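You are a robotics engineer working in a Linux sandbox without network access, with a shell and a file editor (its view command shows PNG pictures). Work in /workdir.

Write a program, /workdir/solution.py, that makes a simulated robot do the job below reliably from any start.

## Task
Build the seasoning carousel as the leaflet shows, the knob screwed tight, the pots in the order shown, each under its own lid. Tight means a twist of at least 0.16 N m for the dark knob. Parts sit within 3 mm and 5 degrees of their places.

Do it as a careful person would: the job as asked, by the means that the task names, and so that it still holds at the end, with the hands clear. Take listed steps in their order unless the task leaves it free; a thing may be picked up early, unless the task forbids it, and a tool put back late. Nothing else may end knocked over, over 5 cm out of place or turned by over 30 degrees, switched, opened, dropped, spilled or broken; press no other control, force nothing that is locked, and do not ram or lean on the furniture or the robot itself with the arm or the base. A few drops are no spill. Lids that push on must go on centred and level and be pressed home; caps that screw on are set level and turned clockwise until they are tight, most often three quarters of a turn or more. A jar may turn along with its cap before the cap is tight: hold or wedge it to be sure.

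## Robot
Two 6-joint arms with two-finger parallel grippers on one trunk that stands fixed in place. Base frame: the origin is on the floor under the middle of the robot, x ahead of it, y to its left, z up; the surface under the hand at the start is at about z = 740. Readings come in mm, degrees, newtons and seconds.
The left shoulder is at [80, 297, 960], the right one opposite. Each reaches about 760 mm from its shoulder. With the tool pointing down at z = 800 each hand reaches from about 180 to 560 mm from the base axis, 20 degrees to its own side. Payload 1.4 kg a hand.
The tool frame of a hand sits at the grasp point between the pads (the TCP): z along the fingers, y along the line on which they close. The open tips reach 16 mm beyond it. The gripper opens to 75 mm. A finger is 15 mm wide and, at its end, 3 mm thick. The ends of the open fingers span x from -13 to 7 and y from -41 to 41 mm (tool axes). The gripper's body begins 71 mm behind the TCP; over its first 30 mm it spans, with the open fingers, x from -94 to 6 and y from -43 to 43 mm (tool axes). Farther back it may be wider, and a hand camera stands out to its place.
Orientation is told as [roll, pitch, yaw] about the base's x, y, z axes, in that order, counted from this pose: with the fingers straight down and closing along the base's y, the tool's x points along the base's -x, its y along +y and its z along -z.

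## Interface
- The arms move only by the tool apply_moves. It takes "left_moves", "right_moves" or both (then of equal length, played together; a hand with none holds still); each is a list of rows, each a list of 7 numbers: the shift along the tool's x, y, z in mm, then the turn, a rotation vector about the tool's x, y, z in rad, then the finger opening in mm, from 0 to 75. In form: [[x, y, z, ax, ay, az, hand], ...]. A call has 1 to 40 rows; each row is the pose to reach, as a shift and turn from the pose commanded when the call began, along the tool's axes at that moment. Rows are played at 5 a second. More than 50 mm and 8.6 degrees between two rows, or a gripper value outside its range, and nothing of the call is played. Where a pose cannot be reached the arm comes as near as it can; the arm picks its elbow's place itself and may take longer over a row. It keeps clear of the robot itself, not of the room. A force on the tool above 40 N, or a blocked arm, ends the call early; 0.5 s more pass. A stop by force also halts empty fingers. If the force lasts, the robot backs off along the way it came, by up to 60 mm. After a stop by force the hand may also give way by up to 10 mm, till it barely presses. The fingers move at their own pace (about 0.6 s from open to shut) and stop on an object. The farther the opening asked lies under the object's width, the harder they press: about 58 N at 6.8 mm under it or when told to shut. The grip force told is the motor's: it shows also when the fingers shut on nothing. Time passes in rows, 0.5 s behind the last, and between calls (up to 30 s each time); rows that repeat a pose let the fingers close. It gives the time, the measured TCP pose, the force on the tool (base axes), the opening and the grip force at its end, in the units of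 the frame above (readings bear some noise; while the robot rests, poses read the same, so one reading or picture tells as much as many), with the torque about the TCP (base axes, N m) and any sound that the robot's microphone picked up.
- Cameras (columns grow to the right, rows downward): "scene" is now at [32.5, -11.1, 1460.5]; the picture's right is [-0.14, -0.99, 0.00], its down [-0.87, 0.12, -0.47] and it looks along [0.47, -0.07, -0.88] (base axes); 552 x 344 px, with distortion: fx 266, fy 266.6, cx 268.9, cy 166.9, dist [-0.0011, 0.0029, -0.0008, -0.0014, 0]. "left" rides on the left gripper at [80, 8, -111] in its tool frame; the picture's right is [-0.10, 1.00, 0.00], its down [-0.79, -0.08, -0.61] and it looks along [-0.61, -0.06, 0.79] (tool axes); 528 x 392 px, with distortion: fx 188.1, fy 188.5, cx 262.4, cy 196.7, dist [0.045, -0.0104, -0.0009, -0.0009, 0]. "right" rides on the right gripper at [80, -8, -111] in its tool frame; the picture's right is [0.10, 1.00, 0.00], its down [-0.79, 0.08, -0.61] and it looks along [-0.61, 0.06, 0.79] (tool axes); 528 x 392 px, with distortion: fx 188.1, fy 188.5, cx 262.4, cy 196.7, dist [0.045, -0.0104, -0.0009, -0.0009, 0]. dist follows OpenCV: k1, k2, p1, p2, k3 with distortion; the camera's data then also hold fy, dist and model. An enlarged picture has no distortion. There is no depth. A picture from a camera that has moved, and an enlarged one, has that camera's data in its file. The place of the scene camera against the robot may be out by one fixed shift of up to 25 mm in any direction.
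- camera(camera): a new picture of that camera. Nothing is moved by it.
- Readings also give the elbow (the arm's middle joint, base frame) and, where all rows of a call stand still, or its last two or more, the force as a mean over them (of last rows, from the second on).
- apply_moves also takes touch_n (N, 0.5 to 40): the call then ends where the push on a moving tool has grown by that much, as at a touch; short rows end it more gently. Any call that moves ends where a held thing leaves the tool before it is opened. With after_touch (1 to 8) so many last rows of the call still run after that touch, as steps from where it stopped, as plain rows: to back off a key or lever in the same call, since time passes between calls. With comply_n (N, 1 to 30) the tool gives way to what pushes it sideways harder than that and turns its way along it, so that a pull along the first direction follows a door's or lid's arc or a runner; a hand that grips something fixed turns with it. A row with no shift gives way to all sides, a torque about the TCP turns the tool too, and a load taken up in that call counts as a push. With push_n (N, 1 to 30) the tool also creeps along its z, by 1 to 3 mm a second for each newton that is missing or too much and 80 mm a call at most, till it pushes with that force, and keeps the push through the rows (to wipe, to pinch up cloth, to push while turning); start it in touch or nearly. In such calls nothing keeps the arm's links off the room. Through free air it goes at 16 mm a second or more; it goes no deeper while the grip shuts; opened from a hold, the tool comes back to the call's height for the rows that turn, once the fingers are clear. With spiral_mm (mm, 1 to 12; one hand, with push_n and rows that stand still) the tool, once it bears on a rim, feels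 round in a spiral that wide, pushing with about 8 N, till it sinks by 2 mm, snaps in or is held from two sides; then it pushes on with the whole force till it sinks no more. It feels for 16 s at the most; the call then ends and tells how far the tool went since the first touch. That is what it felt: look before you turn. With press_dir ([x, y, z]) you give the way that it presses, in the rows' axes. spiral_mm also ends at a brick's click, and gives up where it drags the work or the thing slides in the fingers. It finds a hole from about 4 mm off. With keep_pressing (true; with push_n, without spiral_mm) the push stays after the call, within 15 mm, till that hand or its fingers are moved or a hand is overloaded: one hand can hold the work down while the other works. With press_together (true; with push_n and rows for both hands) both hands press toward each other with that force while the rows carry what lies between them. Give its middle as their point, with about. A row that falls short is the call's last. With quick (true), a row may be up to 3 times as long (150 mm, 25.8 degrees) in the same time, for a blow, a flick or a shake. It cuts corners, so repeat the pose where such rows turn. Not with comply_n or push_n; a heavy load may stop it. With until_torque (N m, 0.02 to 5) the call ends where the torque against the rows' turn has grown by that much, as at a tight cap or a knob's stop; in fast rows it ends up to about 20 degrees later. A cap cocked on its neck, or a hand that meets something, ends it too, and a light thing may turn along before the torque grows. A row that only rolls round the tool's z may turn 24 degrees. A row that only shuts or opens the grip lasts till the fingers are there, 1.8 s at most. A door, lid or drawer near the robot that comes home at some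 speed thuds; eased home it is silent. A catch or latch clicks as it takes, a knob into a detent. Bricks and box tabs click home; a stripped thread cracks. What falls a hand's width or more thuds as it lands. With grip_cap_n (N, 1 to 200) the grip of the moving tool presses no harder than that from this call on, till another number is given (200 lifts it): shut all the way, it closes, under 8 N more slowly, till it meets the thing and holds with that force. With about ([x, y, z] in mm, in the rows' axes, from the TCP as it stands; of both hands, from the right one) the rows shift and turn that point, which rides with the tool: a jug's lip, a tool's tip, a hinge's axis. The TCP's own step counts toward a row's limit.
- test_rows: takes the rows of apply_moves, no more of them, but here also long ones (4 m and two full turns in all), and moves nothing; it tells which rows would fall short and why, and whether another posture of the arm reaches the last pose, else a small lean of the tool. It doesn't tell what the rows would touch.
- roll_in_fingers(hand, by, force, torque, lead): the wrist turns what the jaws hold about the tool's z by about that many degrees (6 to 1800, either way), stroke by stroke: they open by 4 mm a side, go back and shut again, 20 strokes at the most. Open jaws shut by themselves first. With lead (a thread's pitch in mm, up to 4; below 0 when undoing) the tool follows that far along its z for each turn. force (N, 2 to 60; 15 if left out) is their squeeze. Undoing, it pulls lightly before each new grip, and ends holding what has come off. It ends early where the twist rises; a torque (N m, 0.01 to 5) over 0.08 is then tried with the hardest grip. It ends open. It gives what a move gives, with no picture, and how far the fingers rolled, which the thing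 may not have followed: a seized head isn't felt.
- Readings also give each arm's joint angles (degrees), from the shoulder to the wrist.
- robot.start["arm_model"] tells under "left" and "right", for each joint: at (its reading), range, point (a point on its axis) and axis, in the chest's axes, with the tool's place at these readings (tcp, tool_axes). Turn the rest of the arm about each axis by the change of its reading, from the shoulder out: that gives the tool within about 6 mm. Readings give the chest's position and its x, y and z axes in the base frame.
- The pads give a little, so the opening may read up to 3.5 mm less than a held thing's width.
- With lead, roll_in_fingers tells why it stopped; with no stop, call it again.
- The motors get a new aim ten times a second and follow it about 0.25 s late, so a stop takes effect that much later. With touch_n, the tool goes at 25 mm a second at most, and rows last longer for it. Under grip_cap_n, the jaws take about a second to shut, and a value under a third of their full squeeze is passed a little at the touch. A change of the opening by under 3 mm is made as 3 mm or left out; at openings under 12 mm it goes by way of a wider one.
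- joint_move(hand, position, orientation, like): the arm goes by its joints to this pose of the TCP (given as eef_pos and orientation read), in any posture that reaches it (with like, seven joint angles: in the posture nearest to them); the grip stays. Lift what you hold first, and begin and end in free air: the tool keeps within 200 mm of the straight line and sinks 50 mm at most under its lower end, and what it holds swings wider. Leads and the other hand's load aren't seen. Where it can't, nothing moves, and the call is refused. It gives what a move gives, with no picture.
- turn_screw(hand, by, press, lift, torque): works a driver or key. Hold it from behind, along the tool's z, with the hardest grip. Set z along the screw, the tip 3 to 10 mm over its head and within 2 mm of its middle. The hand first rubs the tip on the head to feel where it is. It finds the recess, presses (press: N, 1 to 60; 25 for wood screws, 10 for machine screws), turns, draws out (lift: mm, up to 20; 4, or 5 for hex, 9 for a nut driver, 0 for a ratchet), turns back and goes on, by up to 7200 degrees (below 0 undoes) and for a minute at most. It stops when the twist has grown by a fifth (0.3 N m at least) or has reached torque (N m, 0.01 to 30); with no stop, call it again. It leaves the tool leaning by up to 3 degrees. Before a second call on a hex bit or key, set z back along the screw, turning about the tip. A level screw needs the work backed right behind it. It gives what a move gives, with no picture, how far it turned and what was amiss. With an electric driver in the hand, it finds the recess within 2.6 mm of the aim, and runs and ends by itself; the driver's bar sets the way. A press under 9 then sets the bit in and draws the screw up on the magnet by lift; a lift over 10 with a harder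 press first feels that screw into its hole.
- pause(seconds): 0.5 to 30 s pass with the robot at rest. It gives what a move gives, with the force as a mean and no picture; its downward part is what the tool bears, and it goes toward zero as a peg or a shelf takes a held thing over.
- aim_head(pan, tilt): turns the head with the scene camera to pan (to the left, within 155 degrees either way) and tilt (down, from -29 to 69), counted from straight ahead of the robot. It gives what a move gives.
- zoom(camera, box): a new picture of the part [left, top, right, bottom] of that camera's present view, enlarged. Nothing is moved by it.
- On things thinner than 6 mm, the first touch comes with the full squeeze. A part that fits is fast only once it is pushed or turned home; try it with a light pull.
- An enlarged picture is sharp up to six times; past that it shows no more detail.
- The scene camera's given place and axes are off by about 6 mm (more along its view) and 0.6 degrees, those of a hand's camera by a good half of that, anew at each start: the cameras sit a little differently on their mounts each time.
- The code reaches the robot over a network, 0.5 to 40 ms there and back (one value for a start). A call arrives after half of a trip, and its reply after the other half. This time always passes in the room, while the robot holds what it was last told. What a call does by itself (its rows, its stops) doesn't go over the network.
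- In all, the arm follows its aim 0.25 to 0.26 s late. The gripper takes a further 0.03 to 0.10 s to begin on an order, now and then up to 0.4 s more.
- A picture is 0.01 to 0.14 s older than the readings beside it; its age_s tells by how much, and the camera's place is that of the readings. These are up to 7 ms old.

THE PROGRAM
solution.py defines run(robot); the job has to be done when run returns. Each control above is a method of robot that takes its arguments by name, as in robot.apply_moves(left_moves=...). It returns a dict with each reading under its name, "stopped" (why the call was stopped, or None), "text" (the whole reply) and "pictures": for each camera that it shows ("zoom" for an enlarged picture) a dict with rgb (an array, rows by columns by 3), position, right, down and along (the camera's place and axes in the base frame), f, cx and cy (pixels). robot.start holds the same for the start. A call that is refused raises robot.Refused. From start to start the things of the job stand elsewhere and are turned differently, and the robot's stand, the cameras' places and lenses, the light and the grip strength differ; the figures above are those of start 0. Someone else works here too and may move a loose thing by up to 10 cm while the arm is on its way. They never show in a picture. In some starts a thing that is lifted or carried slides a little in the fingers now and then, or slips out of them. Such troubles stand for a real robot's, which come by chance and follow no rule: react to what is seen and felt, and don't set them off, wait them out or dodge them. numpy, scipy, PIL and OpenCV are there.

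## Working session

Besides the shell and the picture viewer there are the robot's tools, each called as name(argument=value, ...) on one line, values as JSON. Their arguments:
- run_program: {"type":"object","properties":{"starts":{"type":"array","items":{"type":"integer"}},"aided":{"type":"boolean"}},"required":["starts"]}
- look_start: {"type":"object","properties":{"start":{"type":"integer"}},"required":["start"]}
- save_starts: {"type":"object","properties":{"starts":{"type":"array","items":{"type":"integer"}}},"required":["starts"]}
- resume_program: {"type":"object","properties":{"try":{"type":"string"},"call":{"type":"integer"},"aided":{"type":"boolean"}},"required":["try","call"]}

Start 0 reads:
time_s: 0.0
left_eef_pos: [301.7, 253.4, 1008.5]
left_orientation: [-0.7, -0.3, -0.1]
left_force: [-0.1, -1.1, 0.3]
left_torque: [-0.01, 0.01, 0.0]
left_grip_width: 75.0
left_finger_force: 0.0
left_joint angles: [8.9, 3.6, 0.0, 94.3, 81.7, 89.3, 8.8]
left_elbow: [96.0, 294.0, 1223.0]
right_eef_pos: [270.5, -32.1, 958.9]
right_orientation: [1.2, -0.1, 0.1]
right_force: [0.6, -0.3, -0.3]
right_torque: [0.03, 0.0, 0.01]
right_grip_width: 75.0
right_finger_force: 0.1
right_joint angles: [46.1, 20.8, 0.0, 84.7, 73.6, 89.2, 46.0]
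right_elbow: [139.2, -218.0, 1207.0]
chest position: [0.1, -0.1, 960.0]
chest axes: [[1.0, -0.0004, 0.0], [0.0004, 1.0, 0.0], [0.0, 0.0, 1.0]]
head pan, tilt: [-8.0, 61.7]
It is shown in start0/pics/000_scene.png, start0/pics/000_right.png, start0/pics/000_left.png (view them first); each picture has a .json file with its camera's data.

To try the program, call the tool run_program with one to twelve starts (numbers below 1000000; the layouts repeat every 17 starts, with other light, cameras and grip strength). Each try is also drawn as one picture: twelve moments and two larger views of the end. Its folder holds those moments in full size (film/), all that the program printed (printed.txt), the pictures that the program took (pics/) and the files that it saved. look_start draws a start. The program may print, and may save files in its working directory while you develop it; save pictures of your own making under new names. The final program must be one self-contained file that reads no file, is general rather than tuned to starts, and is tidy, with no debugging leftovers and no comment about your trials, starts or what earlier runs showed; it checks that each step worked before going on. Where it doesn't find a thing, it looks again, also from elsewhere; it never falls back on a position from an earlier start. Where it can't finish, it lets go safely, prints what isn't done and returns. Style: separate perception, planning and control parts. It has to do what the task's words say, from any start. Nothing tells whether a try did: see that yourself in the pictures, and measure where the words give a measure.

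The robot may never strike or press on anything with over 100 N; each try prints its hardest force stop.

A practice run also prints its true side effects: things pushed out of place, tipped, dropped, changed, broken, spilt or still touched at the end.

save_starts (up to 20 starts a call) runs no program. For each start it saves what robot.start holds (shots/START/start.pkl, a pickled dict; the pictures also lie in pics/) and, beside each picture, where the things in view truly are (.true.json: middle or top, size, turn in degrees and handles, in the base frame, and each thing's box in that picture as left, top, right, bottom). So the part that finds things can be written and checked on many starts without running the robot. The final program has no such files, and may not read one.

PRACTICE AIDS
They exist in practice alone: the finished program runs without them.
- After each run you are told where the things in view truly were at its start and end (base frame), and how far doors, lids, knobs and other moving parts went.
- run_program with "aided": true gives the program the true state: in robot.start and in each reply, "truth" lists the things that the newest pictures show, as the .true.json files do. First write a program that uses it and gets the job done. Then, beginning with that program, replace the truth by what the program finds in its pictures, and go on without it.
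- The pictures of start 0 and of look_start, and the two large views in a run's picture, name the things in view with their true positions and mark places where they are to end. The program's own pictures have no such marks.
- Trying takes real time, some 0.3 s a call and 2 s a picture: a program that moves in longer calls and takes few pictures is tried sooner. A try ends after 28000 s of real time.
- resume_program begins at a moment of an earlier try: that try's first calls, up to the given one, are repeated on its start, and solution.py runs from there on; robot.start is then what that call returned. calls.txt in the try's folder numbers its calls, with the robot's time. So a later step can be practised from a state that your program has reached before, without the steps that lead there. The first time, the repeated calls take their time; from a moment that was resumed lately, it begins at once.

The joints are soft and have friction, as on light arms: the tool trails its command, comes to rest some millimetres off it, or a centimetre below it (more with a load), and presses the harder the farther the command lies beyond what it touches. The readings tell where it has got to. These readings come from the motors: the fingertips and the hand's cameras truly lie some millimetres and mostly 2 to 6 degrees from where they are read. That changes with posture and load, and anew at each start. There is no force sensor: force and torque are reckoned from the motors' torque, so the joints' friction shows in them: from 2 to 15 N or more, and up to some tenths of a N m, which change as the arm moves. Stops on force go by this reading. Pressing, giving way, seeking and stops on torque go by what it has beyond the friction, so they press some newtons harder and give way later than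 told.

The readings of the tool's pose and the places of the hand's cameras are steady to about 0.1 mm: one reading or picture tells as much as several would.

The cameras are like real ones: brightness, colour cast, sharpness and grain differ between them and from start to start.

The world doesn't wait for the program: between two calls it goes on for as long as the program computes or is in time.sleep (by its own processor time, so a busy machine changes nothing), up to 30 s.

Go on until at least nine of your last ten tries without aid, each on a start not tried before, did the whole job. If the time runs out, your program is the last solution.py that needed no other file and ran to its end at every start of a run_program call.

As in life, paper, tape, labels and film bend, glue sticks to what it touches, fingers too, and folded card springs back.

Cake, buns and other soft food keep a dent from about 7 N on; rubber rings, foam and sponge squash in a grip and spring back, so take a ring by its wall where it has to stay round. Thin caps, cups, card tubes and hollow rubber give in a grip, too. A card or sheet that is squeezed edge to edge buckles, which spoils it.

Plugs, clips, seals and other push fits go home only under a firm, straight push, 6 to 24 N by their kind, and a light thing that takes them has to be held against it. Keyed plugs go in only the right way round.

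```bash
cd /workdir; ls -laR . | head -50; cat start0/pics/*.json; nproc; free -g; python3 -c "import cv2, scipy, numpy; print(cv2.__version__, scipy.__version__, numpy.__version__)"; pip list 2>/dev/null
```

```text
.:
total 16
drwxr-xr-x  4 agent agent 4096 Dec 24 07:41 .
drwxr-xr-x 22 root  root  4096 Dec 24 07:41 ..
drwxr-xr-x  2 agent agent 4096 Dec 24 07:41 pics
drwxr-xr-x  3 agent agent 4096 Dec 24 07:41 start0

./pics:
total 8
drwxr-xr-x 2 agent agent 4096 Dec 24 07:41 .
drwxr-xr-x 4 agent agent 4096 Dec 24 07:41 ..

./start0:
total 12
drwxr-xr-x 3 agent agent 4096 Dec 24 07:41 .
drwxr-xr-x 4 agent agent 4096 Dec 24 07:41 ..
drwxr-xr-x 2 agent agent 4096 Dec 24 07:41 pics

./start0/pics:
total 840
drwxr-xr-x 2 agent agent   4096 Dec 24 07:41 .
drwxr-xr-x 3 agent agent   4096 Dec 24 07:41 ..
-rw-r--r-- 1 agent agent    276 Jan  1  1970 000_left.json
-rw-r--r-- 1 agent agent 247448 Jan  1  1970 000_left.png
-rw-r--r-- 1 agent agent    274 Jan  1  1970 000_right.json
-rw-r--r-- 1 agent agent 311422 Jan  1  1970 000_right.png
-rw-r--r-- 1 agent agent    276 Jan  1  1970 000_scene.json
-rw-r--r-- 1 agent agent 271738 Jan  1  1970 000_scene.png
{"position": [221.3, 262.4, 1118.9], "right": [0.1011, 0.9948, -0.0119], "down": [0.7837, -0.0722, 0.617], "along": [0.6129, -0.0717, -0.7869], "f": 188.1, "cx": 262.4, "cy": 196.7, "fy": 188.5, "dist": [0.045, -0.0104, -0.0009, -0.0009, 0], "model": "radial", "age_s": 0.028}{"position": [189.7, -43.1, 1068.8], "right": [-0.0985, 0.9949, 0.0215], "down": [0.7857, 0.0644, 0.6153], "along": [0.6108, 0.0775, -0.788], "f": 188.1, "cx": 262.4, "cy": 196.7, "fy": 188.5, "dist": [0.045, -0.0104, -0.0009, -0.0009, 0], "model": "radial", "age_s": 0.029}{"position": [32.5, -11.1, 1460.5], "right": [-0.1398, -0.9902, 0.0], "down": [-0.8719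, 0.1231, -0.4739], "along": [0.4693, -0.0663, -0.8806], "f": 266.0, "cx": 268.9, "cy": 166.9, "fy": 266.6, "dist": [-0.0011, 0.0029, -0.0008, -0.0014, 0], "model": "radial", "age_s": 0.037}2
               total        used        free      shared  buff/cache   available
Mem:               3           0           3           0           0           3
Swap:              0           0           0
4.12.0 1.16.1 2.3.5
```

View /workdir/start0/pics/000_scene.png

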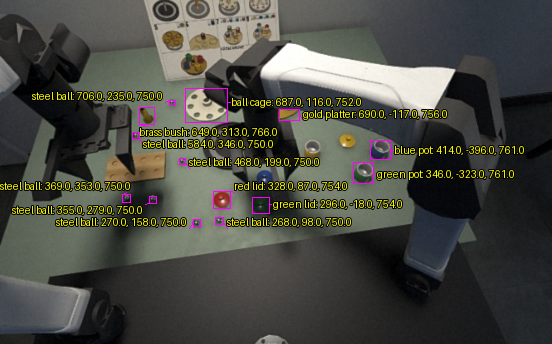

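View /workdir/start0/pics/000_right.png

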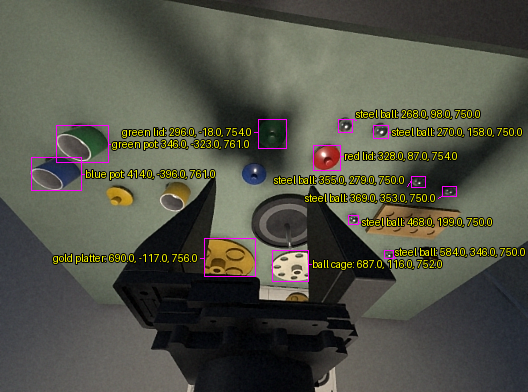

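View /workdir/start0/pics/000_left.png

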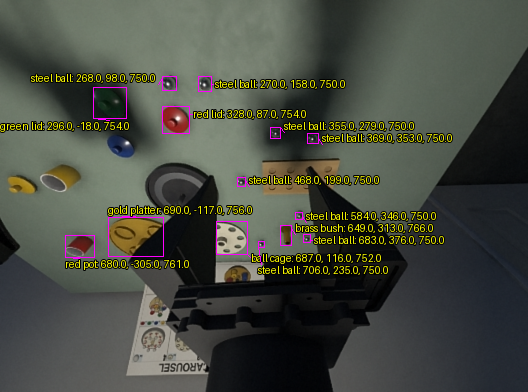

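save_starts(starts=[0,1,2,3,4,5,6,7,8,9,10,11,12,13,14,15,16])

```text
shots/0: start.pkl, pics/000_scene.true.json, pics/000_right.true.json, pics/000_left.true.json
shots/1: start.pkl, pics/000_scene.true.json, pics/000_right.true.json, pics/000_left.true.json
shots/2: start.pkl, pics/000_scene.true.json, pics/000_right.true.json, pics/000_left.true.json
shots/3: start.pkl, pics/000_scene.true.json, pics/000_right.true.json, pics/000_left.true.json
shots/4: start.pkl, pics/000_scene.true.json, pics/000_right.true.json, pics/000_left.true.json
shots/5: start.pkl, pics/000_scene.true.json, pics/000_right.true.json, pics/000_left.true.json
shots/6: start.pkl, pics/000_scene.true.json, pics/000_right.true.json, pics/000_left.true.json
shots/7: start.pkl, pics/000_scene.true.json, pics/000_right.true.json, pics/000_left.true.json
shots/8: start.pkl, pics/000_scene.true.json, pics/000_right.true.json, pics/000_left.true.json
shots/9: start.pkl, pics/000_scene.true.json, pics/000_right.true.json, pics/000_left.true.json
shots/10: start.pkl, pics/000_scene.true.json, pics/000_right.true.json, pics/000_left.true.json
shots/11: start.pkl, pics/000_scene.true.json, pics/000_right.true.json, pics/000_left.true.json
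shots/12: start.pkl, pics/000_scene.true.json, pics/000_right.true.json, pics/000_left.true.json
shots/13: start.pkl, pics/000_scene.true.json, pics/000_right.true.json, pics/000_left.true.json
shots/14: start.pkl, pics/000_scene.true.json, pics/000_right.true.json, pics/000_left.true.json
shots/15: start.pkl, pics/000_scene.true.json, pics/000_right.true.json, pics/000_left.true.json
shots/16: start.pkl, pics/000_scene.true.json, pics/000_right.true.json, pics/000_left.true.json
```

```bash
cd /workdir; ls shots/0 shots/0/pics; cat shots/0/pics/000_scene.true.json; echo; cat shots/0/pics/000_right.true.json; echo; python3 -c "
import pickle
s=pickle.load(open('shots/0/start.pkl','rb'))
for k,v in s.items():
    if k=='pictures':
        for c,p in v.items(): print(c,{kk:(vv.shape if hasattr(vv,'shape') and kk=='rgb' else vv) for kk,vv in p.items()})
    else: print(k,':',v)
"
```

```text
shots/0:
pics
start.pkl

shots/0/pics:
000_left.json
000_left.png
000_left.true.json
000_right.json
000_right.png
000_right.true.json
000_scene.json
000_scene.png
000_scene.true.json
{"time_s": 0.0, "things": [{"name": "brass bush", "centre": [649.0, 313.0, 766.0], "size": [32.0, 32.0, 53.0], "yaw": 97.0, "tilt": 0, "foot_top_z": [740.0, 793.0], "box": [139, 107, 154, 124]}, {"name": "ball cage", "centre": [687.0, 116.0, 752.0], "size": [149.0, 149.0, 23.0], "yaw": -175.0, "tilt": 0, "foot_top_z": [740.0, 763.0], "box": [185, 88, 227, 122]}, {"name": "steel ball", "centre": [270.0, 158.0, 750.0], "size": [20.0, 20.0, 20.0], "yaw": -161.0, "tilt": 0, "foot_top_z": [740.0, 760.0], "box": [193, 219, 200, 227]}, {"name": "steel ball", "centre": [683.0, 376.0, 750.0], "size": [20.0, 20.0, 20.0], "yaw": -155.0, "tilt": 0, "foot_top_z": [740.0, 760.0]}, {"name": "steel ball", "centre": [584.0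, 346.0, 750.0], "size": [20.0, 20.0, 20.0], "yaw": 148.0, "tilt": 0, "foot_top_z": [740.0, 760.0], "box": [132, 132, 139, 139]}, {"name": "steel ball", "centre": [468.0, 199.0, 750.0], "size": [20.0, 20.0, 20.0], "yaw": 146.0, "tilt": 0, "foot_top_z": [740.0, 760.0], "box": [179, 158, 185, 164]}, {"name": "steel ball", "centre": [268.0, 98.0, 750.0], "size": [20.0, 20.0, 20.0], "yaw": 15.0, "tilt": 0, "foot_top_z": [740.0, 760.0], "box": [215, 217, 223, 224]}, {"name": "steel ball", "centre": [355.0, 279.0, 750.0], "size": [20.0, 20.0, 20.0], "yaw": -37.0, "tilt": 0, "foot_top_z": [740.0, 760.0], "box": [149, 196, 156, 203]}, {"name": "steel ball", "centre": [706.0, 235.0, 750.0], "size": [20.0, 20.0, 20.0], "yaw": -61.0, "tilt": 0, "foot_top_z": [740.0, 760.0], "box": [169, 100, 175, 105]}, {"name": "steel ball", "centre": [369.0, 353.0, 750.0], "size": [20.0, 20.0, 20.0], "yaw": 160.0, "tilt": 0, "foot_top_z": [740.0, 760.0], "box": [122, 194, 130, 202]}, {"name": "gold platter", "centre": [690.0, -117.0, 756.0], "size": [210.0, 210.0, 32.0], "yaw": -91.0, "tilt": 0, "foot_top_z": [740.0, 772.0], "box": [279, 109, 299, 120]}, {"name": "red pot", "centre": [680.0, -305.0, 761.0], "size": [46.0, 46.0, 42.0], "yaw": 14.0, "tilt": 0, "foot_top_z": [740.0, 782.0]}, {"name": "red lid", "centre": [328.0, 87.0, 754.0], "size": [48.0, 48.0, 28.0], "yaw": -171.0, "tilt": 0, "foot_top_z": [740.0, 768.0], "box": [213, 191, 230, 208]}, {"name": "green pot", "centre": [346.0, -323.0, 761.0], "size": [46.0, 46.0, 42.0], "yaw": 180.0, "tilt": 0, "foot_top_z": [740.0, 782.0], "box": [353, 162, 373, 183]}, {"name": "green lid", "centre": [296.0, -18.0, 754.0], "size": [48.0, 48.0, 28.0], "yaw": -50.0, "tilt": 0, "foot_top_z": [740.0, 768.0], "box": [252, 197, 269, 213]}, {"name": "blue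 pot", "centre": [414.0, -396.0, 761.0], "size": [46.0, 46.0, 42.0], "yaw": 59.0, "tilt": 0, "foot_top_z": [740.0, 782.0], "box": [370, 140, 390, 159]}]}
{"time_s": 0.0, "things": [{"name": "brass bush", "centre": [649.0, 313.0, 766.0], "size": [32.0, 32.0, 53.0], "yaw": 97.0, "tilt": 0, "foot_top_z": [740.0, 793.0]}, {"name": "ball cage", "centre": [687.0, 116.0, 752.0], "size": [149.0, 149.0, 23.0], "yaw": -175.0, "tilt": 0, "foot_top_z": [740.0, 763.0], "box": [272, 250, 308, 281]}, {"name": "steel ball", "centre": [270.0, 158.0, 750.0], "size": [20.0, 20.0, 20.0], "yaw": -161.0, "tilt": 0, "foot_top_z": [740.0, 760.0], "box": [373, 125, 388, 138]}, {"name": "steel ball", "centre": [683.0, 376.0, 750.0], "size": [20.0, 20.0, 20.0], "yaw": -155.0, "tilt": 0, "foot_top_z": [740.0, 760.0]}, {"name": "steel ball", "centre": [584.0, 346.0, 750.0], "size": [20.0, 20.0, 20.0], "yaw": 148.0, "tilt": 0, "foot_top_z": [740.0, 760.0], "box": [384, 250, 393, 258]}, {"name": "steel ball", "centre": [468.0, 199.0, 750.0], "size": [20.0, 20.0, 20.0], "yaw": 146.0, "tilt": 0, "foot_top_z": [740.0, 760.0], "box": [348, 215, 358, 224]}, {"name": "steel ball", "centre": [268.0, 98.0, 750.0], "size": [20.0, 20.0, 20.0], "yaw": 15.0, "tilt": 0, "foot_top_z": [740.0, 760.0], "box": [338, 119, 352, 132]}, {"name": "steel ball", "centre": [355.0, 279.0, 750.0], "size": [20.0, 20.0, 20.0], "yaw": -37.0, "tilt": 0, "foot_top_z": [740.0, 760.0], "box": [411, 176, 425, 187]}, {"name": "steel ball", "centre": [706.0, 235.0, 750.0], "size": [20.0, 20.0, 20.0], "yaw": -61.0, "tilt": 0, "foot_top_z": [740.0, 760.0]}, {"name": "steel ball", "centre": [369.0, 353.0, 750.0], "size": [20.0, 20.0, 20.0], "yaw": 160.0, "tilt": 0, "foot_top_z": [740.0, 760.0], "box": [442, 186, 456, 196]}, {"name": "gold platter",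 "centre": [690.0, -117.0, 756.0], "size": [210.0, 210.0, 32.0], "yaw": -91.0, "tilt": 0, "foot_top_z": [740.0, 772.0], "box": [204, 238, 255, 276]}, {"name": "red pot", "centre": [680.0, -305.0, 761.0], "size": [46.0, 46.0, 42.0], "yaw": 14.0, "tilt": 0, "foot_top_z": [740.0, 782.0]}, {"name": "red lid", "centre": [328.0, 87.0, 754.0], "size": [48.0, 48.0, 28.0], "yaw": -171.0, "tilt": 0, "foot_top_z": [740.0, 768.0], "box": [313, 145, 340, 170]}, {"name": "green pot", "centre": [346.0, -323.0, 761.0], "size": [46.0, 46.0, 42.0], "yaw": 180.0, "tilt": 0, "foot_top_z": [740.0, 782.0], "box": [56, 125, 108, 162]}, {"name": "green lid", "centre": [296.0, -18.0, 754.0], "size": [48.0, 48.0, 28.0], "yaw": -50.0, "tilt": 0, "foot_top_z": [740.0, 768.0], "box": [258, 119, 286, 148]}, {"name": "blue pot", "centre": [414.0, -396.0, 761.0], "size": [46.0, 46.0, 42.0], "yaw": 59.0, "tilt": 0, "foot_top_z": [740.0, 782.0], "box": [31, 157, 81, 190]}]}
stopped : None
text : time_s: 0.0
left_eef_pos: [301.7, 253.4, 1008.5]
left_orientation: [-0.7, -0.3, -0.1]
left_force: [-0.1, -1.1, 0.3]
left_torque: [-0.01, 0.01, 0.0]
left_grip_width: 75.0
left_finger_force: 0.0
left_joint angles: [8.9, 3.6, 0.0, 94.3, 81.7, 89.3, 8.8]
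left_elbow: [96.0, 294.0, 1223.0]
right_eef_pos: [270.5, -32.1, 958.9]
right_orientation: [1.2, -0.1, 0.1]
right_force: [0.6, -0.3, -0.3]
right_torque: [0.03, 0.0, 0.01]
right_grip_width: 75.0
right_finger_force: 0.1
right_joint angles: [46.1, 20.8, 0.0, 84.7, 73.6, 89.2, 46.0]
right_elbow: [139.2, -218.0, 1207.0]
chest position: [0.1, -0.1, 960.0]
chest axes: [[1.0, -0.0004, 0.0], [0.0004, 1.0, 0.0], [0.0, 0.0, 1.0]]
head pan, tilt: [-8.0, 61.7]
time_s : 0.0
left_eef_pos : [301.7, 253.4, 1008.5]
left_orientation : [-0.7, -0.3, -0.1]
left_force : [-0.1, -1.1, 0.3]
left_torque : [-0.01, 0.01, 0.0]
left_grip_width : 75.0
left_finger_force : 0.0
left_joint angles : [8.9, 3.6, 0.0, 94.3, 81.7, 89.3, 8.8]
left_elbow : [96.0, 294.0, 1223.0]
right_eef_pos : [270.5, -32.1, 958.9]
right_orientation : [1.2, -0.1, 0.1]
right_force : [0.6, -0.3, -0.3]
right_torque : [0.03, 0.0, 0.01]
right_grip_width : 75.0
right_finger_force : 0.1
right_joint angles : [46.1, 20.8, 0.0, 84.7, 73.6, 89.2, 46.0]
right_elbow : [139.2, -218.0, 1207.0]
chest position : [0.1, -0.1, 960.0]
chest axes : [[1.0, -0.0004, 0.0], [0.0004, 1.0, 0.0], [0.0, 0.0, 1.0]]
head pan, tilt : [-8.0, 61.7]
scene {'position': array([  32.5,  -11.1, 1460.5]), 'right': array([-0.1398, -0.9902,  0.    ]), 'down': array([-0.8719,  0.1231, -0.4739]), 'along': array([ 0.4693, -0.0663, -0.8806]), 'f': 266.0, 'cx': 268.9, 'cy': 166.9, 'fy': 266.6, 'dist': array([-0.0011,  0.0029, -0.0008, -0.0014,  0.    ]), 'model': 'radial', 'age_s': 0.037, 'rgb': (344, 552, 3)}
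right {'position': array([ 189.7,  -43.1, 1068.8]), 'right': array([-0.0985,  0.9949,  0.0215]), 'down': array([0.7857, 0.0644, 0.6153]), 'along': array([ 0.6108,  0.0775, -0.788 ]), 'f': 188.1, 'cx': 262.4, 'cy': 196.7, 'fy': 188.5, 'dist': array([ 0.045 , -0.0104, -0.0009, -0.0009,  0.    ]), 'model': 'radial', 'age_s': 0.029, 'rgb': (392, 528, 3)}
left {'position': array([ 221.3,  262.4, 1118.9]), 'right': array([ 0.1011,  0.9948, -0.0119]), 'down': array([ 0.7837, -0.0722,  0.617 ]), 'along': array([ 0.6129, -0.0717, -0.7869]), 'f': 188.1, 'cx': 262.4, 'cy': 196.7, 'fy': 188.5, 'dist': array([ 0.045 , -0.0104, -0.0009, -0.0009,  0.    ]), 'model': 'radial', 'age_s': 0.028, 'rgb': (392, 528, 3)}
arm_model : {'left': {'at': [8.85, 3.62, 0.0, 94.33, 81.65, 89.33, 8.75], 'range': [[-148.0, 173.0], [-88.0, 118.0], [0.0, 0.0], [2.0, 175.0], [-88.0, 88.0], [2.0, 178.0], [-118.0, 118.0]], 'point': [[60.0, 300.0, -40.9], [79.8, 296.9, 0.0], [79.8, 296.9, 0.0], [96.2, 294.3, 263.5], [344.2, 255.7, 289.0], [383.7, 249.6, 215.3], [344.9, 255.2, 179.7]], 'axis': [[0.0, 0.0, -1.0], [0.1539, 0.9881, 0.0], [0.0, 0.0, 0.0], [0.1539, 0.9881, 0.0], [0.1539, 0.9881, 0.0], [0.9881, -0.1539, 0.007], [-0.0051, 0.0127, 0.9999]], 'slides': [False, False, False, False, False, False, False], 'tcp': [301.5, 253.6, 48.5], 'tool_axes': [[-1.0, 0.0017, -0.0051], [0.0018, 0.9999, -0.0127], [0.0051, -0.0127, -0.9999]]}, 'right': {'at': [46.14, 20.76, 0.0, 84.71, 73.57, 89.23, 45.98], 'range': [[-148.0, 173.0], [-88.0, 118.0], [0.0, 0.0], [2.0, 175.0], [-88.0, 88.0], [2.0, 178.0], [-118.0, 118.0]], 'point': [[60.0, -300.0, -40.9], [73.8, -285.6, 0.0], [73.8, -285.6, 0.0], [138.7, -218.1, 246.9], [313.4, -36.3, 239.3], [341.6, -6.9, 166.0], [314.3, -34.7, 130.0]], 'axis': [[0.0, 0.0, 1.0], [-0.721, 0.6929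, 0.0], [0.0, 0.0, 0.0], [-0.721, 0.6929, 0.0], [-0.721, 0.6929, 0.0], [-0.6928, -0.7209, -0.0168], [0.0019, 0.0214, -0.9998]], 'slides': [False, False, False, False, False, False, False], 'tcp': [270.6, -32.0, -1.0], 'tool_axes': [[-1.0, -0.0029, -0.002], [-0.0029, 0.9998, 0.0214], [0.0019, 0.0214, -0.9998]]}}
```

```bash
cd /workdir; python3 -c "
import json,glob
for s in range(17):
    seen={}
    for c in ['scene','right','left']:
        d=json.load(open(f'shots/{s}/pics/000_{c}.true.json'))
        for t in d['things']:
            seen[(t['name'],tuple(t['centre']))]=t
    print('---',s,len(seen))
    for k,t in seen.items():
        print('  ',t['name'],t['centre'],t['size'],t['yaw'],t.get('tilt'),t.get('foot_top_z'),{kk:v for kk,v in t.items() if kk not in ('name','centre','size','yaw','tilt','foot_top_z','box')})
" | head -150
```

```text
--- 0 16
   brass bush [649.0, 313.0, 766.0] [32.0, 32.0, 53.0] 97.0 0 [740.0, 793.0] {}
   ball cage [687.0, 116.0, 752.0] [149.0, 149.0, 23.0] -175.0 0 [740.0, 763.0] {}
   steel ball [270.0, 158.0, 750.0] [20.0, 20.0, 20.0] -161.0 0 [740.0, 760.0] {}
   steel ball [683.0, 376.0, 750.0] [20.0, 20.0, 20.0] -155.0 0 [740.0, 760.0] {}
   steel ball [584.0, 346.0, 750.0] [20.0, 20.0, 20.0] 148.0 0 [740.0, 760.0] {}
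   steel ball [468.0, 199.0, 750.0] [20.0, 20.0, 20.0] 146.0 0 [740.0, 760.0] {}
   steel ball [268.0, 98.0, 750.0] [20.0, 20.0, 20.0] 15.0 0 [740.0, 760.0] {}
   steel ball [355.0, 279.0, 750.0] [20.0, 20.0, 20.0] -37.0 0 [740.0, 760.0] {}
   steel ball [706.0, 235.0, 750.0] [20.0, 20.0, 20.0] -61.0 0 [740.0, 760.0] {}
   steel ball [369.0, 353.0, 750.0] [20.0, 20.0, 20.0] 160.0 0 [740.0, 760.0] {}
   gold platter [690.0, -117.0, 756.0] [210.0, 210.0, 32.0] -91.0 0 [740.0, 772.0] {}
   red pot [680.0, -305.0, 761.0] [46.0, 46.0, 42.0] 14.0 0 [740.0, 782.0] {}
   red lid [328.0, 87.0, 754.0] [48.0, 48.0, 28.0] -171.0 0 [740.0, 768.0] {}
   green pot [346.0, -323.0, 761.0] [46.0, 46.0, 42.0] 180.0 0 [740.0, 782.0] {}
   green lid [296.0, -18.0, 754.0] [48.0, 48.0, 28.0] -50.0 0 [740.0, 768.0] {}
   blue pot [414.0, -396.0, 761.0] [46.0, 46.0, 42.0] 59.0 0 [740.0, 782.0] {}
--- 1 16
   brass bush [489.0, 136.0, 766.0] [32.0, 32.0, 53.0] 113.0 0 [740.0, 793.0] {}
   ball cage [674.0, 194.0, 752.0] [149.0, 149.0, 23.0] -92.0 0 [740.0, 763.0] {}
   steel ball [373.0, 156.0, 750.0] [20.0, 20.0, 20.0] -81.0 0 [740.0, 760.0] {}
   steel ball [343.0, 293.0, 750.0] [20.0, 20.0, 20.0] -86.0 0 [740.0, 760.0] {}
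   steel ball [424.0, 152.0, 750.0] [20.0, 20.0, 20.0] -87.0 0 [740.0, 760.0] {}
   steel ball [341.0, 96.0, 750.0] [20.0, 20.0, 20.0] -18.0 0 [740.0, 760.0] {}
   steel ball [750.0, 347.0, 750.0] [20.0, 20.0, 20.0] 50.0 0 [740.0, 760.0] {}
   steel ball [419.0, 112.0, 750.0] [20.0, 20.0, 20.0] 52.0 0 [740.0, 760.0] {}
   steel ball [374.0, 35.0, 750.0] [20.0, 20.0, 20.0] 83.0 0 [740.0, 760.0] {}
   steel ball [488.0, 469.0, 750.0] [20.0, 20.0, 20.0] 171.0 0 [740.0, 760.0] {}
   gold platter [685.0, -150.0, 756.0] [210.0, 210.0, 32.0] -90.0 0 [740.0, 772.0] {}
   red pot [311.0, -58.0, 761.0] [46.0, 46.0, 42.0] -131.0 0 [740.0, 782.0] {}
   red lid [697.0, 29.0, 754.0] [48.0, 48.0, 28.0] -44.0 0 [740.0, 768.0] {}
   green pot [421.0, -132.0, 761.0] [46.0, 46.0, 42.0] -13.0 0 [740.0, 782.0] {}
   green lid [518.0, -315.0, 754.0] [48.0, 48.0, 28.0] 170.0 0 [740.0, 768.0] {}
   blue pot [450.0, -266.0, 761.0] [46.0, 46.0, 42.0] -4.0 0 [740.0, 782.0] {}
--- 2 16
   brass bush [392.0, 20.0, 766.0] [32.0, 32.0, 53.0] 109.0 0 [740.0, 793.0] {}
   ball cage [687.0, 155.0, 752.0] [149.0, 149.0, 23.0] 18.0 0 [740.0, 763.0] {}
   steel ball [352.0, 83.0, 750.0] [20.0, 20.0, 20.0] -128.0 0 [740.0, 760.0] {}
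   steel ball [358.0, 231.0, 750.0] [20.0, 20.0, 20.0] -20.0 0 [740.0, 760.0] {}
   steel ball [457.0, 107.0, 750.0] [20.0, 20.0, 20.0] 94.0 0 [740.0, 760.0] {}
   steel ball [548.0, 117.0, 750.0] [20.0, 20.0, 20.0] 70.0 0 [740.0, 760.0] {}
   steel ball [401.0, 229.0, 750.0] [20.0, 20.0, 20.0] 18.0 0 [740.0, 760.0] {}
   steel ball [449.0, 415.0, 750.0] [20.0, 20.0, 20.0] 44.0 0 [740.0, 760.0] {}
   steel ball [481.0, 348.0, 750.0] [20.0, 20.0, 20.0] 88.0 0 [740.0, 760.0] {}
   steel ball [614.0, 295.0, 750.0] [20.0, 20.0, 20.0] -29.0 0 [740.0, 760.0] {}
   gold platter [740.0, -167.0, 756.0] [210.0, 210.0, 32.0] -89.0 0 [740.0, 772.0] {}
   red pot [600.0, -344.0, 761.0] [46.0, 46.0, 42.0] -26.0 0 [740.0, 782.0] {}
   red lid [425.0, -205.0, 754.0] [48.0, 48.0, 28.0] 74.0 0 [740.0, 768.0] {}
   green pot [698.0, -484.0, 761.0] [46.0, 46.0, 42.0] 169.0 0 [740.0, 782.0] {}
   green lid [546.0, -542.0, 754.0] [48.0, 48.0, 28.0] -152.0 0 [740.0, 768.0] {}
   blue pot [340.0, -307.0, 761.0] [46.0, 46.0, 42.0] 3.0 0 [740.0, 782.0] {}
--- 3 16
   brass bush [634.0, 84.0, 766.0] [32.0, 32.0, 53.0] 19.0 0 [740.0, 793.0] {}
   ball cage [685.0, -40.0, 752.0] [149.0, 149.0, 23.0] 3.0 0 [740.0, 763.0] {}
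   steel ball [403.0, 343.0, 750.0] [20.0, 20.0, 20.0] -145.0 0 [740.0, 760.0] {}
   steel ball [605.0, 200.0, 750.0] [20.0, 20.0, 20.0] -113.0 0 [740.0, 760.0] {}
   steel ball [357.0, 223.0, 750.0] [20.0, 20.0, 20.0] 147.0 0 [740.0, 760.0] {}
   steel ball [702.0, 95.0, 750.0] [20.0, 20.0, 20.0] 48.0 0 [740.0, 760.0] {}
   steel ball [305.0, 297.0, 750.0] [20.0, 20.0, 20.0] -1.0 0 [740.0, 760.0] {}
   steel ball [421.0, 52.0, 750.0] [20.0, 20.0, 20.0] -52.0 0 [740.0, 760.0] {}
   steel ball [550.0, 124.0, 750.0] [20.0, 20.0, 20.0] -58.0 0 [740.0, 760.0] {}
   steel ball [473.0, 50.0, 750.0] [20.0, 20.0, 20.0] 60.0 0 [740.0, 760.0] {}
   gold platter [685.0, -250.0, 756.0] [210.0, 210.0, 32.0] -90.0 0 [740.0, 772.0] {}
   red pot [606.0, -408.0, 761.0] [46.0, 46.0, 42.0] 88.0 0 [740.0, 782.0] {}
   red lid [334.0, -81.0, 754.0] [48.0, 48.0, 28.0] -50.0 0 [740.0, 768.0] {}
   green pot [538.0, -452.0, 761.0] [46.0, 46.0, 42.0] -79.0 0 [740.0, 782.0] {}
   green lid [363.0, -302.0, 754.0] [48.0, 48.0, 28.0] 14.0 0 [740.0, 768.0] {}
   blue lid [362.0, -515.0, 754.0] [48.0, 48.0, 28.0] 72.0 0 [740.0, 768.0] {}
--- 4 16
   brass bush [447.0, 481.0, 766.0] [32.0, 32.0, 53.0] -116.0 0 [740.0, 793.0] {}
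   ball cage [641.0, 279.0, 752.0] [149.0, 149.0, 23.0] -122.0 0 [740.0, 763.0] {}
   steel ball [261.0, 205.0, 750.0] [20.0, 20.0, 20.0] 121.0 0 [740.0, 760.0] {}
   steel ball [574.0, 414.0, 750.0] [20.0, 20.0, 20.0] -59.0 0 [740.0, 760.0] {}
   steel ball [393.0, 276.0, 750.0] [20.0, 20.0, 20.0] 5.0 0 [740.0, 760.0] {}
   steel ball [333.0, 395.0, 750.0] [20.0, 20.0, 20.0] -112.0 0 [740.0, 760.0] {}
   steel ball [393.0, 203.0, 750.0] [20.0, 20.0, 20.0] 105.0 0 [740.0, 760.0] {}
   steel ball [543.0, 503.0, 750.0] [20.0, 20.0, 20.0] -125.0 0 [740.0, 760.0] {}
   steel ball [345.0, 115.0, 750.0] [20.0, 20.0, 20.0] -136.0 0 [740.0, 760.0] {}
   steel ball [500.0, 208.0, 750.0] [20.0, 20.0, 20.0] -110.0 0 [740.0, 760.0] {}
   gold platter [690.0, -98.0, 756.0] [210.0, 210.0, 32.0] -90.0 0 [740.0, 772.0] {}
   red pot [510.0, -319.0, 761.0] [46.0, 46.0, 42.0] -143.0 0 [740.0, 782.0] {}
   red lid [235.0, -178.0, 754.0] [48.0, 48.0, 28.0] 23.0 0 [740.0, 768.0] {}
   green pot [650.0, -252.0, 761.0] [46.0, 46.0, 42.0] -162.0 0 [740.0, 782.0] {}
   green lid [459.0, -118.0, 754.0] [48.0, 48.0, 28.0] 39.0 0 [740.0, 768.0] {}
   blue pot [374.0, -435.0, 761.0] [46.0, 46.0, 42.0] -107.0 0 [740.0, 782.0] {}
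--- 5 16
   brass bush [301.0, -21.0, 766.0] [32.0, 32.0, 53.0] -10.0 0 [740.0, 793.0] {}
   ball cage [673.0, 118.0, 752.0] [149.0, 149.0, 23.0] -81.0 0 [740.0, 763.0] {}
   steel ball [521.0, 466.0, 750.0] [20.0, 20.0, 20.0] -1.0 0 [740.0, 760.0] {}
   steel ball [269.0, 285.0, 750.0] [20.0, 20.0, 20.0] 5.0 0 [740.0, 760.0] {}
   steel ball [546.0, 190.0, 750.0] [20.0, 20.0, 20.0] -111.0 0 [740.0, 760.0] {}
   steel ball [416.0, 115.0, 750.0] [20.0, 20.0, 20.0] 130.0 0 [740.0, 760.0] {}
   steel ball [481.0, 424.0, 750.0] [20.0, 20.0, 20.0] 26.0 0 [740.0, 760.0] {}
   steel ball [669.0, 319.0, 750.0] [20.0, 20.0, 20.0] 156.0 0 [740.0, 760.0] {}
   steel ball [353.0, -22.0, 750.0] [20.0, 20.0, 20.0] 107.0 0 [740.0, 760.0] {}
   steel ball [282.0, 97.0, 750.0] [20.0, 20.0, 20.0] 78.0 0 [740.0, 760.0] {}
   gold platter [685.0, -150.0, 756.0] [210.0, 210.0, 32.0] -90.0 0 [740.0, 772.0] {}
   red pot [578.0, -344.0, 761.0] [46.0, 46.0, 42.0] -123.0 0 [740.0, 782.0] {}
   red lid [455.0, -212.0, 754.0] [48.0, 48.0, 28.0] -168.0 0 [740.0, 768.0] {}
   green pot [490.0, 154.0, 761.0] [46.0, 46.0, 42.0] -101.0 0 [740.0, 782.0] {}
   green lid [724.0, -305.0, 754.0] [48.0, 48.0, 28.0] 10.0 0 [740.0, 768.0] {}
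   blue pot [531.0, -172.0, 761.0] [46.0, 46.0, 42.0] -122.0 0 [740.0, 782.0] {}
--- 6 16
   brass bush [347.0, -181.0, 766.0] [32.0, 32.0, 53.0] 19.0 0 [740.0, 793.0] {}
   ball cage [674.0, -15.0, 752.0] [149.0, 149.0, 23.0] -96.0 0 [740.0, 763.0] {}
   steel ball [733.0, 113.0, 750.0] [20.0, 20.0, 20.0] 116.0 0 [740.0, 760.0] {}
   steel ball [450.0, -79.0, 750.0] [20.0, 20.0, 20.0] 95.0 0 [740.0, 760.0] {}
   steel ball [559.0, 111.0, 750.0] [20.0, 20.0, 20.0] -56.0 0 [740.0, 760.0] {}
   steel ball [313.0, 34.0, 750.0] [20.0, 20.0, 20.0] 12.0 0 [740.0, 760.0] {}
   steel ball [561.0, 36.0, 750.0] [20.0, 20.0, 20.0] 28.0 0 [740.0, 760.0] {}
   steel ball [518.0, 215.0, 750.0] [20.0, 20.0, 20.0] 62.0 0 [740.0, 760.0] {}
   steel ball [570.0, 159.0, 750.0] [20.0, 20.0, 20.0] 9.0 0 [740.0, 760.0] {}
   steel ball [534.0, -49.0, 750.0] [20.0, 20.0, 20.0] -152.0 0 [740.0, 760.0] {}
   gold platter [687.0, -334.0, 756.0] [210.0, 210.0, 32.0] -90.0 0 [740.0, 772.0] {}
   red pot [244.0, -589.0, 761.0] [46.0, 46.0, 42.0] -101.0 0 [740.0, 782.0] {}
   red lid [485.0, -660.0, 754.0] [48.0, 48.0, 28.0] 2.0 0 [740.0, 768.0] {}
   green pot [307.0, -105.0, 761.0] [46.0, 46.0, 42.0] 6.0 0 [740.0, 782.0] {}
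   green lid [352.0, -279.0, 754.0] [48.0, 48.0, 28.0] 37.0 0 [740.0, 768.0] {}
   blue pot [273.0, -469.0, 761.0] [46.0, 46.0, 42.0] -163.0 0 [740.0, 782.0] {}
--- 7 16
   brass bush [272.0, -105.0, 766.0] [32.0, 32.0, 53.0] 92.0 0 [740.0, 793.0] {}
   ball cage [699.0, 86.0, 752.0] [149.0, 149.0, 23.0] 174.0 0 [740.0, 763.0] {}
   steel ball [610.0, 205.0, 750.0] [20.0, 20.0, 20.0] -132.0 0 [740.0, 760.0] {}
   steel ball [481.0, 216.0, 750.0] [20.0, 20.0, 20.0] -163.0 0 [740.0, 760.0] {}
   steel ball [646.0, -255.0, 750.0] [20.0, 20.0, 20.0] -178.0 0 [740.0, 760.0] {}
   steel ball [305.0, 173.0, 750.0] [20.0, 20.0, 20.0] 164.0 0 [740.0, 760.0] {}
   steel ball [303.0, 32.0, 750.0] [20.0, 20.0, 20.0] 149.0 0 [740.0, 760.0] {}
   steel ball [403.0, -65.0, 750.0] [20.0, 20.0, 20.0] 153.0 0 [740.0, 760.0] {}
   steel ball [353.0, 235.0, 750.0] [20.0, 20.0, 20.0] 60.0 0 [740.0, 760.0] {}
   steel ball [332.0, 81.0, 750.0] [20.0, 20.0, 20.0] -8.0 0 [740.0, 760.0] {}
   gold platter [639.0, -432.0, 756.0] [210.0, 210.0, 32.0] 172.0 0 [740.0, 772.0] {}
   red pot [550.0, -615.0, 761.0] [46.0, 46.0, 42.0] 52.0 0 [740.0, 782.0] {}
   red lid [638.0, -58.0, 754.0] [48.0, 48.0, 28.0] -36.0 0 [740.0, 768.0] {}
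   green pot [319.0, -169.0, 761.0] [46.0, 46.0, 42.0] 36.0 0 [740.0, 782.0] {}
   green lid [733.0, -142.0, 754.0] [48.0, 48.0, 28.0] -71.0 0 [740.0, 768.0] {}
   blue pot [382.0, -338.0, 761.0] [46.0, 46.0, 42.0] -54.0 0 [740.0, 782.0] {}
--- 8 16
   brass bush [714.0, 249.0, 766.0] [32.0, 32.0, 53.0] 15.0 0 [740.0, 793.0] {}
   ball cage [694.0, 115.0, 752.0] [149.0, 149.0, 23.0] -78.0 0 [740.0, 763.0] {}
   steel ball [266.0, 287.0, 750.0] [20.0, 20.0, 20.0] 165.0 0 [740.0, 760.0] {}
   steel ball [558.0, 172.0, 750.0] [20.0, 20.0, 20.0] 61.0 0 [740.0, 760.0] {}
   steel ball [354.0, 54.0, 750.0] [20.0, 20.0, 20.0] -172.0 0 [740.0, 760.0] {}
   steel ball [359.0, -126.0, 750.0] [20.0, 20.0, 20.0] 163.0 0 [740.0, 760.0] {}
   steel ball [538.0, 342.0, 750.0] [20.0, 20.0, 20.0] -125.0 0 [740.0, 760.0] {}
   steel ball [612.0, 295.0, 750.0] [20.0, 20.0, 20.0] 159.0 0 [740.0, 760.0] {}
   steel ball [442.0, 286.0, 756.0] [20.0, 20.0, 20.0] 104.0 13 [744.0, 768.0] {}
   steel ball [542.0, 289.0, 750.0] [20.0, 20.0, 20.0] 46.0 0 [740.0, 760.0] {}
   gold platter [685.0, -150.0, 756.0] [210.0, 210.0, 32.0] -90.0 0 [740.0, 772.0] {}
   red pot [529.0, -237.0, 761.0] [46.0, 46.0, 42.0] -89.0 0 [740.0, 782.0] {}
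   red lid [494.0, -312.0, 754.0] [48.0, 48.0, 28.0] 96.0 0 [740.0, 768.0] {}Exception ignored on flushing sys.stdout:
BrokenPipeError: [Errno 32] Broken pipe
```

```bash
cd /workdir; python3 -c "
from PIL import Image
import pickle,numpy as np
ims=[pickle.load(open(f'shots/{s}/start.pkl','rb'))['pictures']['scene']['rgb'] for s in range(17)]
for k in range(2):
    sub=ims[k*9:(k+1)*9]
    while len(sub)<9: sub.append(np.zeros_like(ims[0]))
    Image.fromarray(np.vstack([np.hstack(sub[i*3:i*3+3]) for i in range(3)])).save(f'pics/sheet{k}.png')
for s in range(17):
    d=pickle.load(open(f'shots/{s}/start.pkl','rb'))
    p=d['pictures']
    print(s,d['left_eef_pos'],d['right_eef_pos'],d['head pan, tilt'],p['scene']['position'],p['scene']['f'],p['scene']['rgb'].shape,p['left']['f'],p['left']['rgb'].shape,d['chest position'])
"
```

```text
0 [301.7, 253.4, 1008.5] [270.5, -32.1, 958.9] [-8.0, 61.7] [  32.5  -11.1 1460.5] 266.0 (344, 552, 3) 188.1 (392, 528, 3) [0.1, -0.1, 960.0]
1 [341.0, 202.4, 957.5] [322.6, -89.4, 958.1] [4.2, 59.2] [  37.1    6.1 1463.9] 263.1 (344, 552, 3) 188.1 (392, 528, 3) [-0.1, -0.0, 960.0]
2 [266.4, 452.5, 955.3] [255.0, -471.4, 982.3] [-0.3, 65.8] [ 2.640e+01 -4.000e-01  1.455e+03] 292.8 (344, 552, 3) 188.1 (392, 528, 3) [-0.0, 0.1, 959.9]
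3 [275.4, 440.5, 956.5] [335.9, -208.3, 958.2] [-14.5, 62.3] [  29.8  -19.5 1459.6] 218.7 (344, 552, 3) 188.1 (392, 528, 3) [-0.2, -0.2, 959.9]
4 [316.3, 278.1, 957.1] [270.2, -49.2, 1005.1] [-1.3, 62.1] [  32.6   -1.8 1459.9] 285.1 (344, 552, 3) 188.1 (392, 528, 3) [-0.0, 0.1, 959.9]
5 [281.5, 430.0, 954.2] [237.1, -492.6, 1017.8] [-4.8, 67.0] [  24.1   -5.9 1453.6] 251.8 (344, 552, 3) 188.1 (392, 528, 3) [0.0, -0.0, 959.9]
6 [307.8, 375.8, 954.8] [277.7, -327.3, 1028.3] [-17.9, 57.7] [  35.6  -26.3 1466.3] 278.7 (344, 552, 3) 188.1 (392, 528, 3) [0.1, 0.2, 959.9]
7 [264.0, 48.5, 958.3] [340.4, -260.0, 957.9] [-17.3, 60.1] [  32.2  -24.4 1462.7] 254.0 (344, 552, 3) 188.1 (392, 528, 3) [-0.2, 0.2, 960.0]
8 [264.1, 454.5, 956.1] [304.4, -138.8, 958.3] [0.2, 61.4] [3.3800e+01 3.0000e-01 1.4609e+03] 279.9 (344, 552, 3) 188.1 (392, 528, 3) [0.2, -0.1, 960.1]
9 [334.5, 209.9, 978.2] [322.8, -85.7, 957.9] [0.1, 60.4] [3.5400e+01 2.0000e-01 1.4623e+03] 245.1 (344, 552, 3) 188.1 (392, 528, 3) [-0.0, -0.1, 959.8]
10 [302.7, 386.3, 955.9] [308.9, -245.0, 996.9] [-25.0, 63.5] [  23.2  -32.3 1458.1] 280.7 (344, 552, 3) 188.1 (392, 528, 3) [0.1, 0.0, 960.0]
11 [308.5, 124.9, 1009.6] [354.7, -174.1, 958.3] [-4.1, 58.6] [  38.    -6.1 1464.8] 293.2 (344, 552, 3) 188.1 (392, 528, 3) [-0.1, -0.1, 960.0]
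12 [279.6, 441.8, 956.1] [330.0, -217.1, 957.7] [4.1, 61.9] [  32.8    5.6 1460.2] 282.6 (344, 552, 3) 188.1 (392, 528, 3) [-0.0, 0.0, 960.1]
13 [292.0, 373.7, 957.2] [313.1, -356.9, 983.8] [20.6, 50.2] [  44.4   33.9 1478.1] 260.2 (344, 552, 3) 188.1 (392, 528, 3) [0.0, 0.1, 960.2]
14 [285.7, 422.3, 954.5] [322.7, -227.2, 957.5] [-11.4, 51.0] [  47.6  -18.9 1476.8] 244.8 (344, 552, 3) 188.1 (392, 528, 3) [-0.0, -0.1, 960.0]
15 [373.5, 235.7, 958.4] [309.4, -113.1, 958.1] [0.9, 58.9] [3.7800e+01 1.3000e+00 1.4644e+03] 268.6 (344, 552, 3) 188.1 (392, 528, 3) [0.1, 0.1, 959.9]
16 [330.6, 428.1, 958.0] [311.6, -361.2, 953.7] [29.0, 61.1] [  24.3   38.9 1461.3] 275.9 (344, 552, 3) 188.1 (392, 528, 3) [-0.1, 0.1, 960.0]
```

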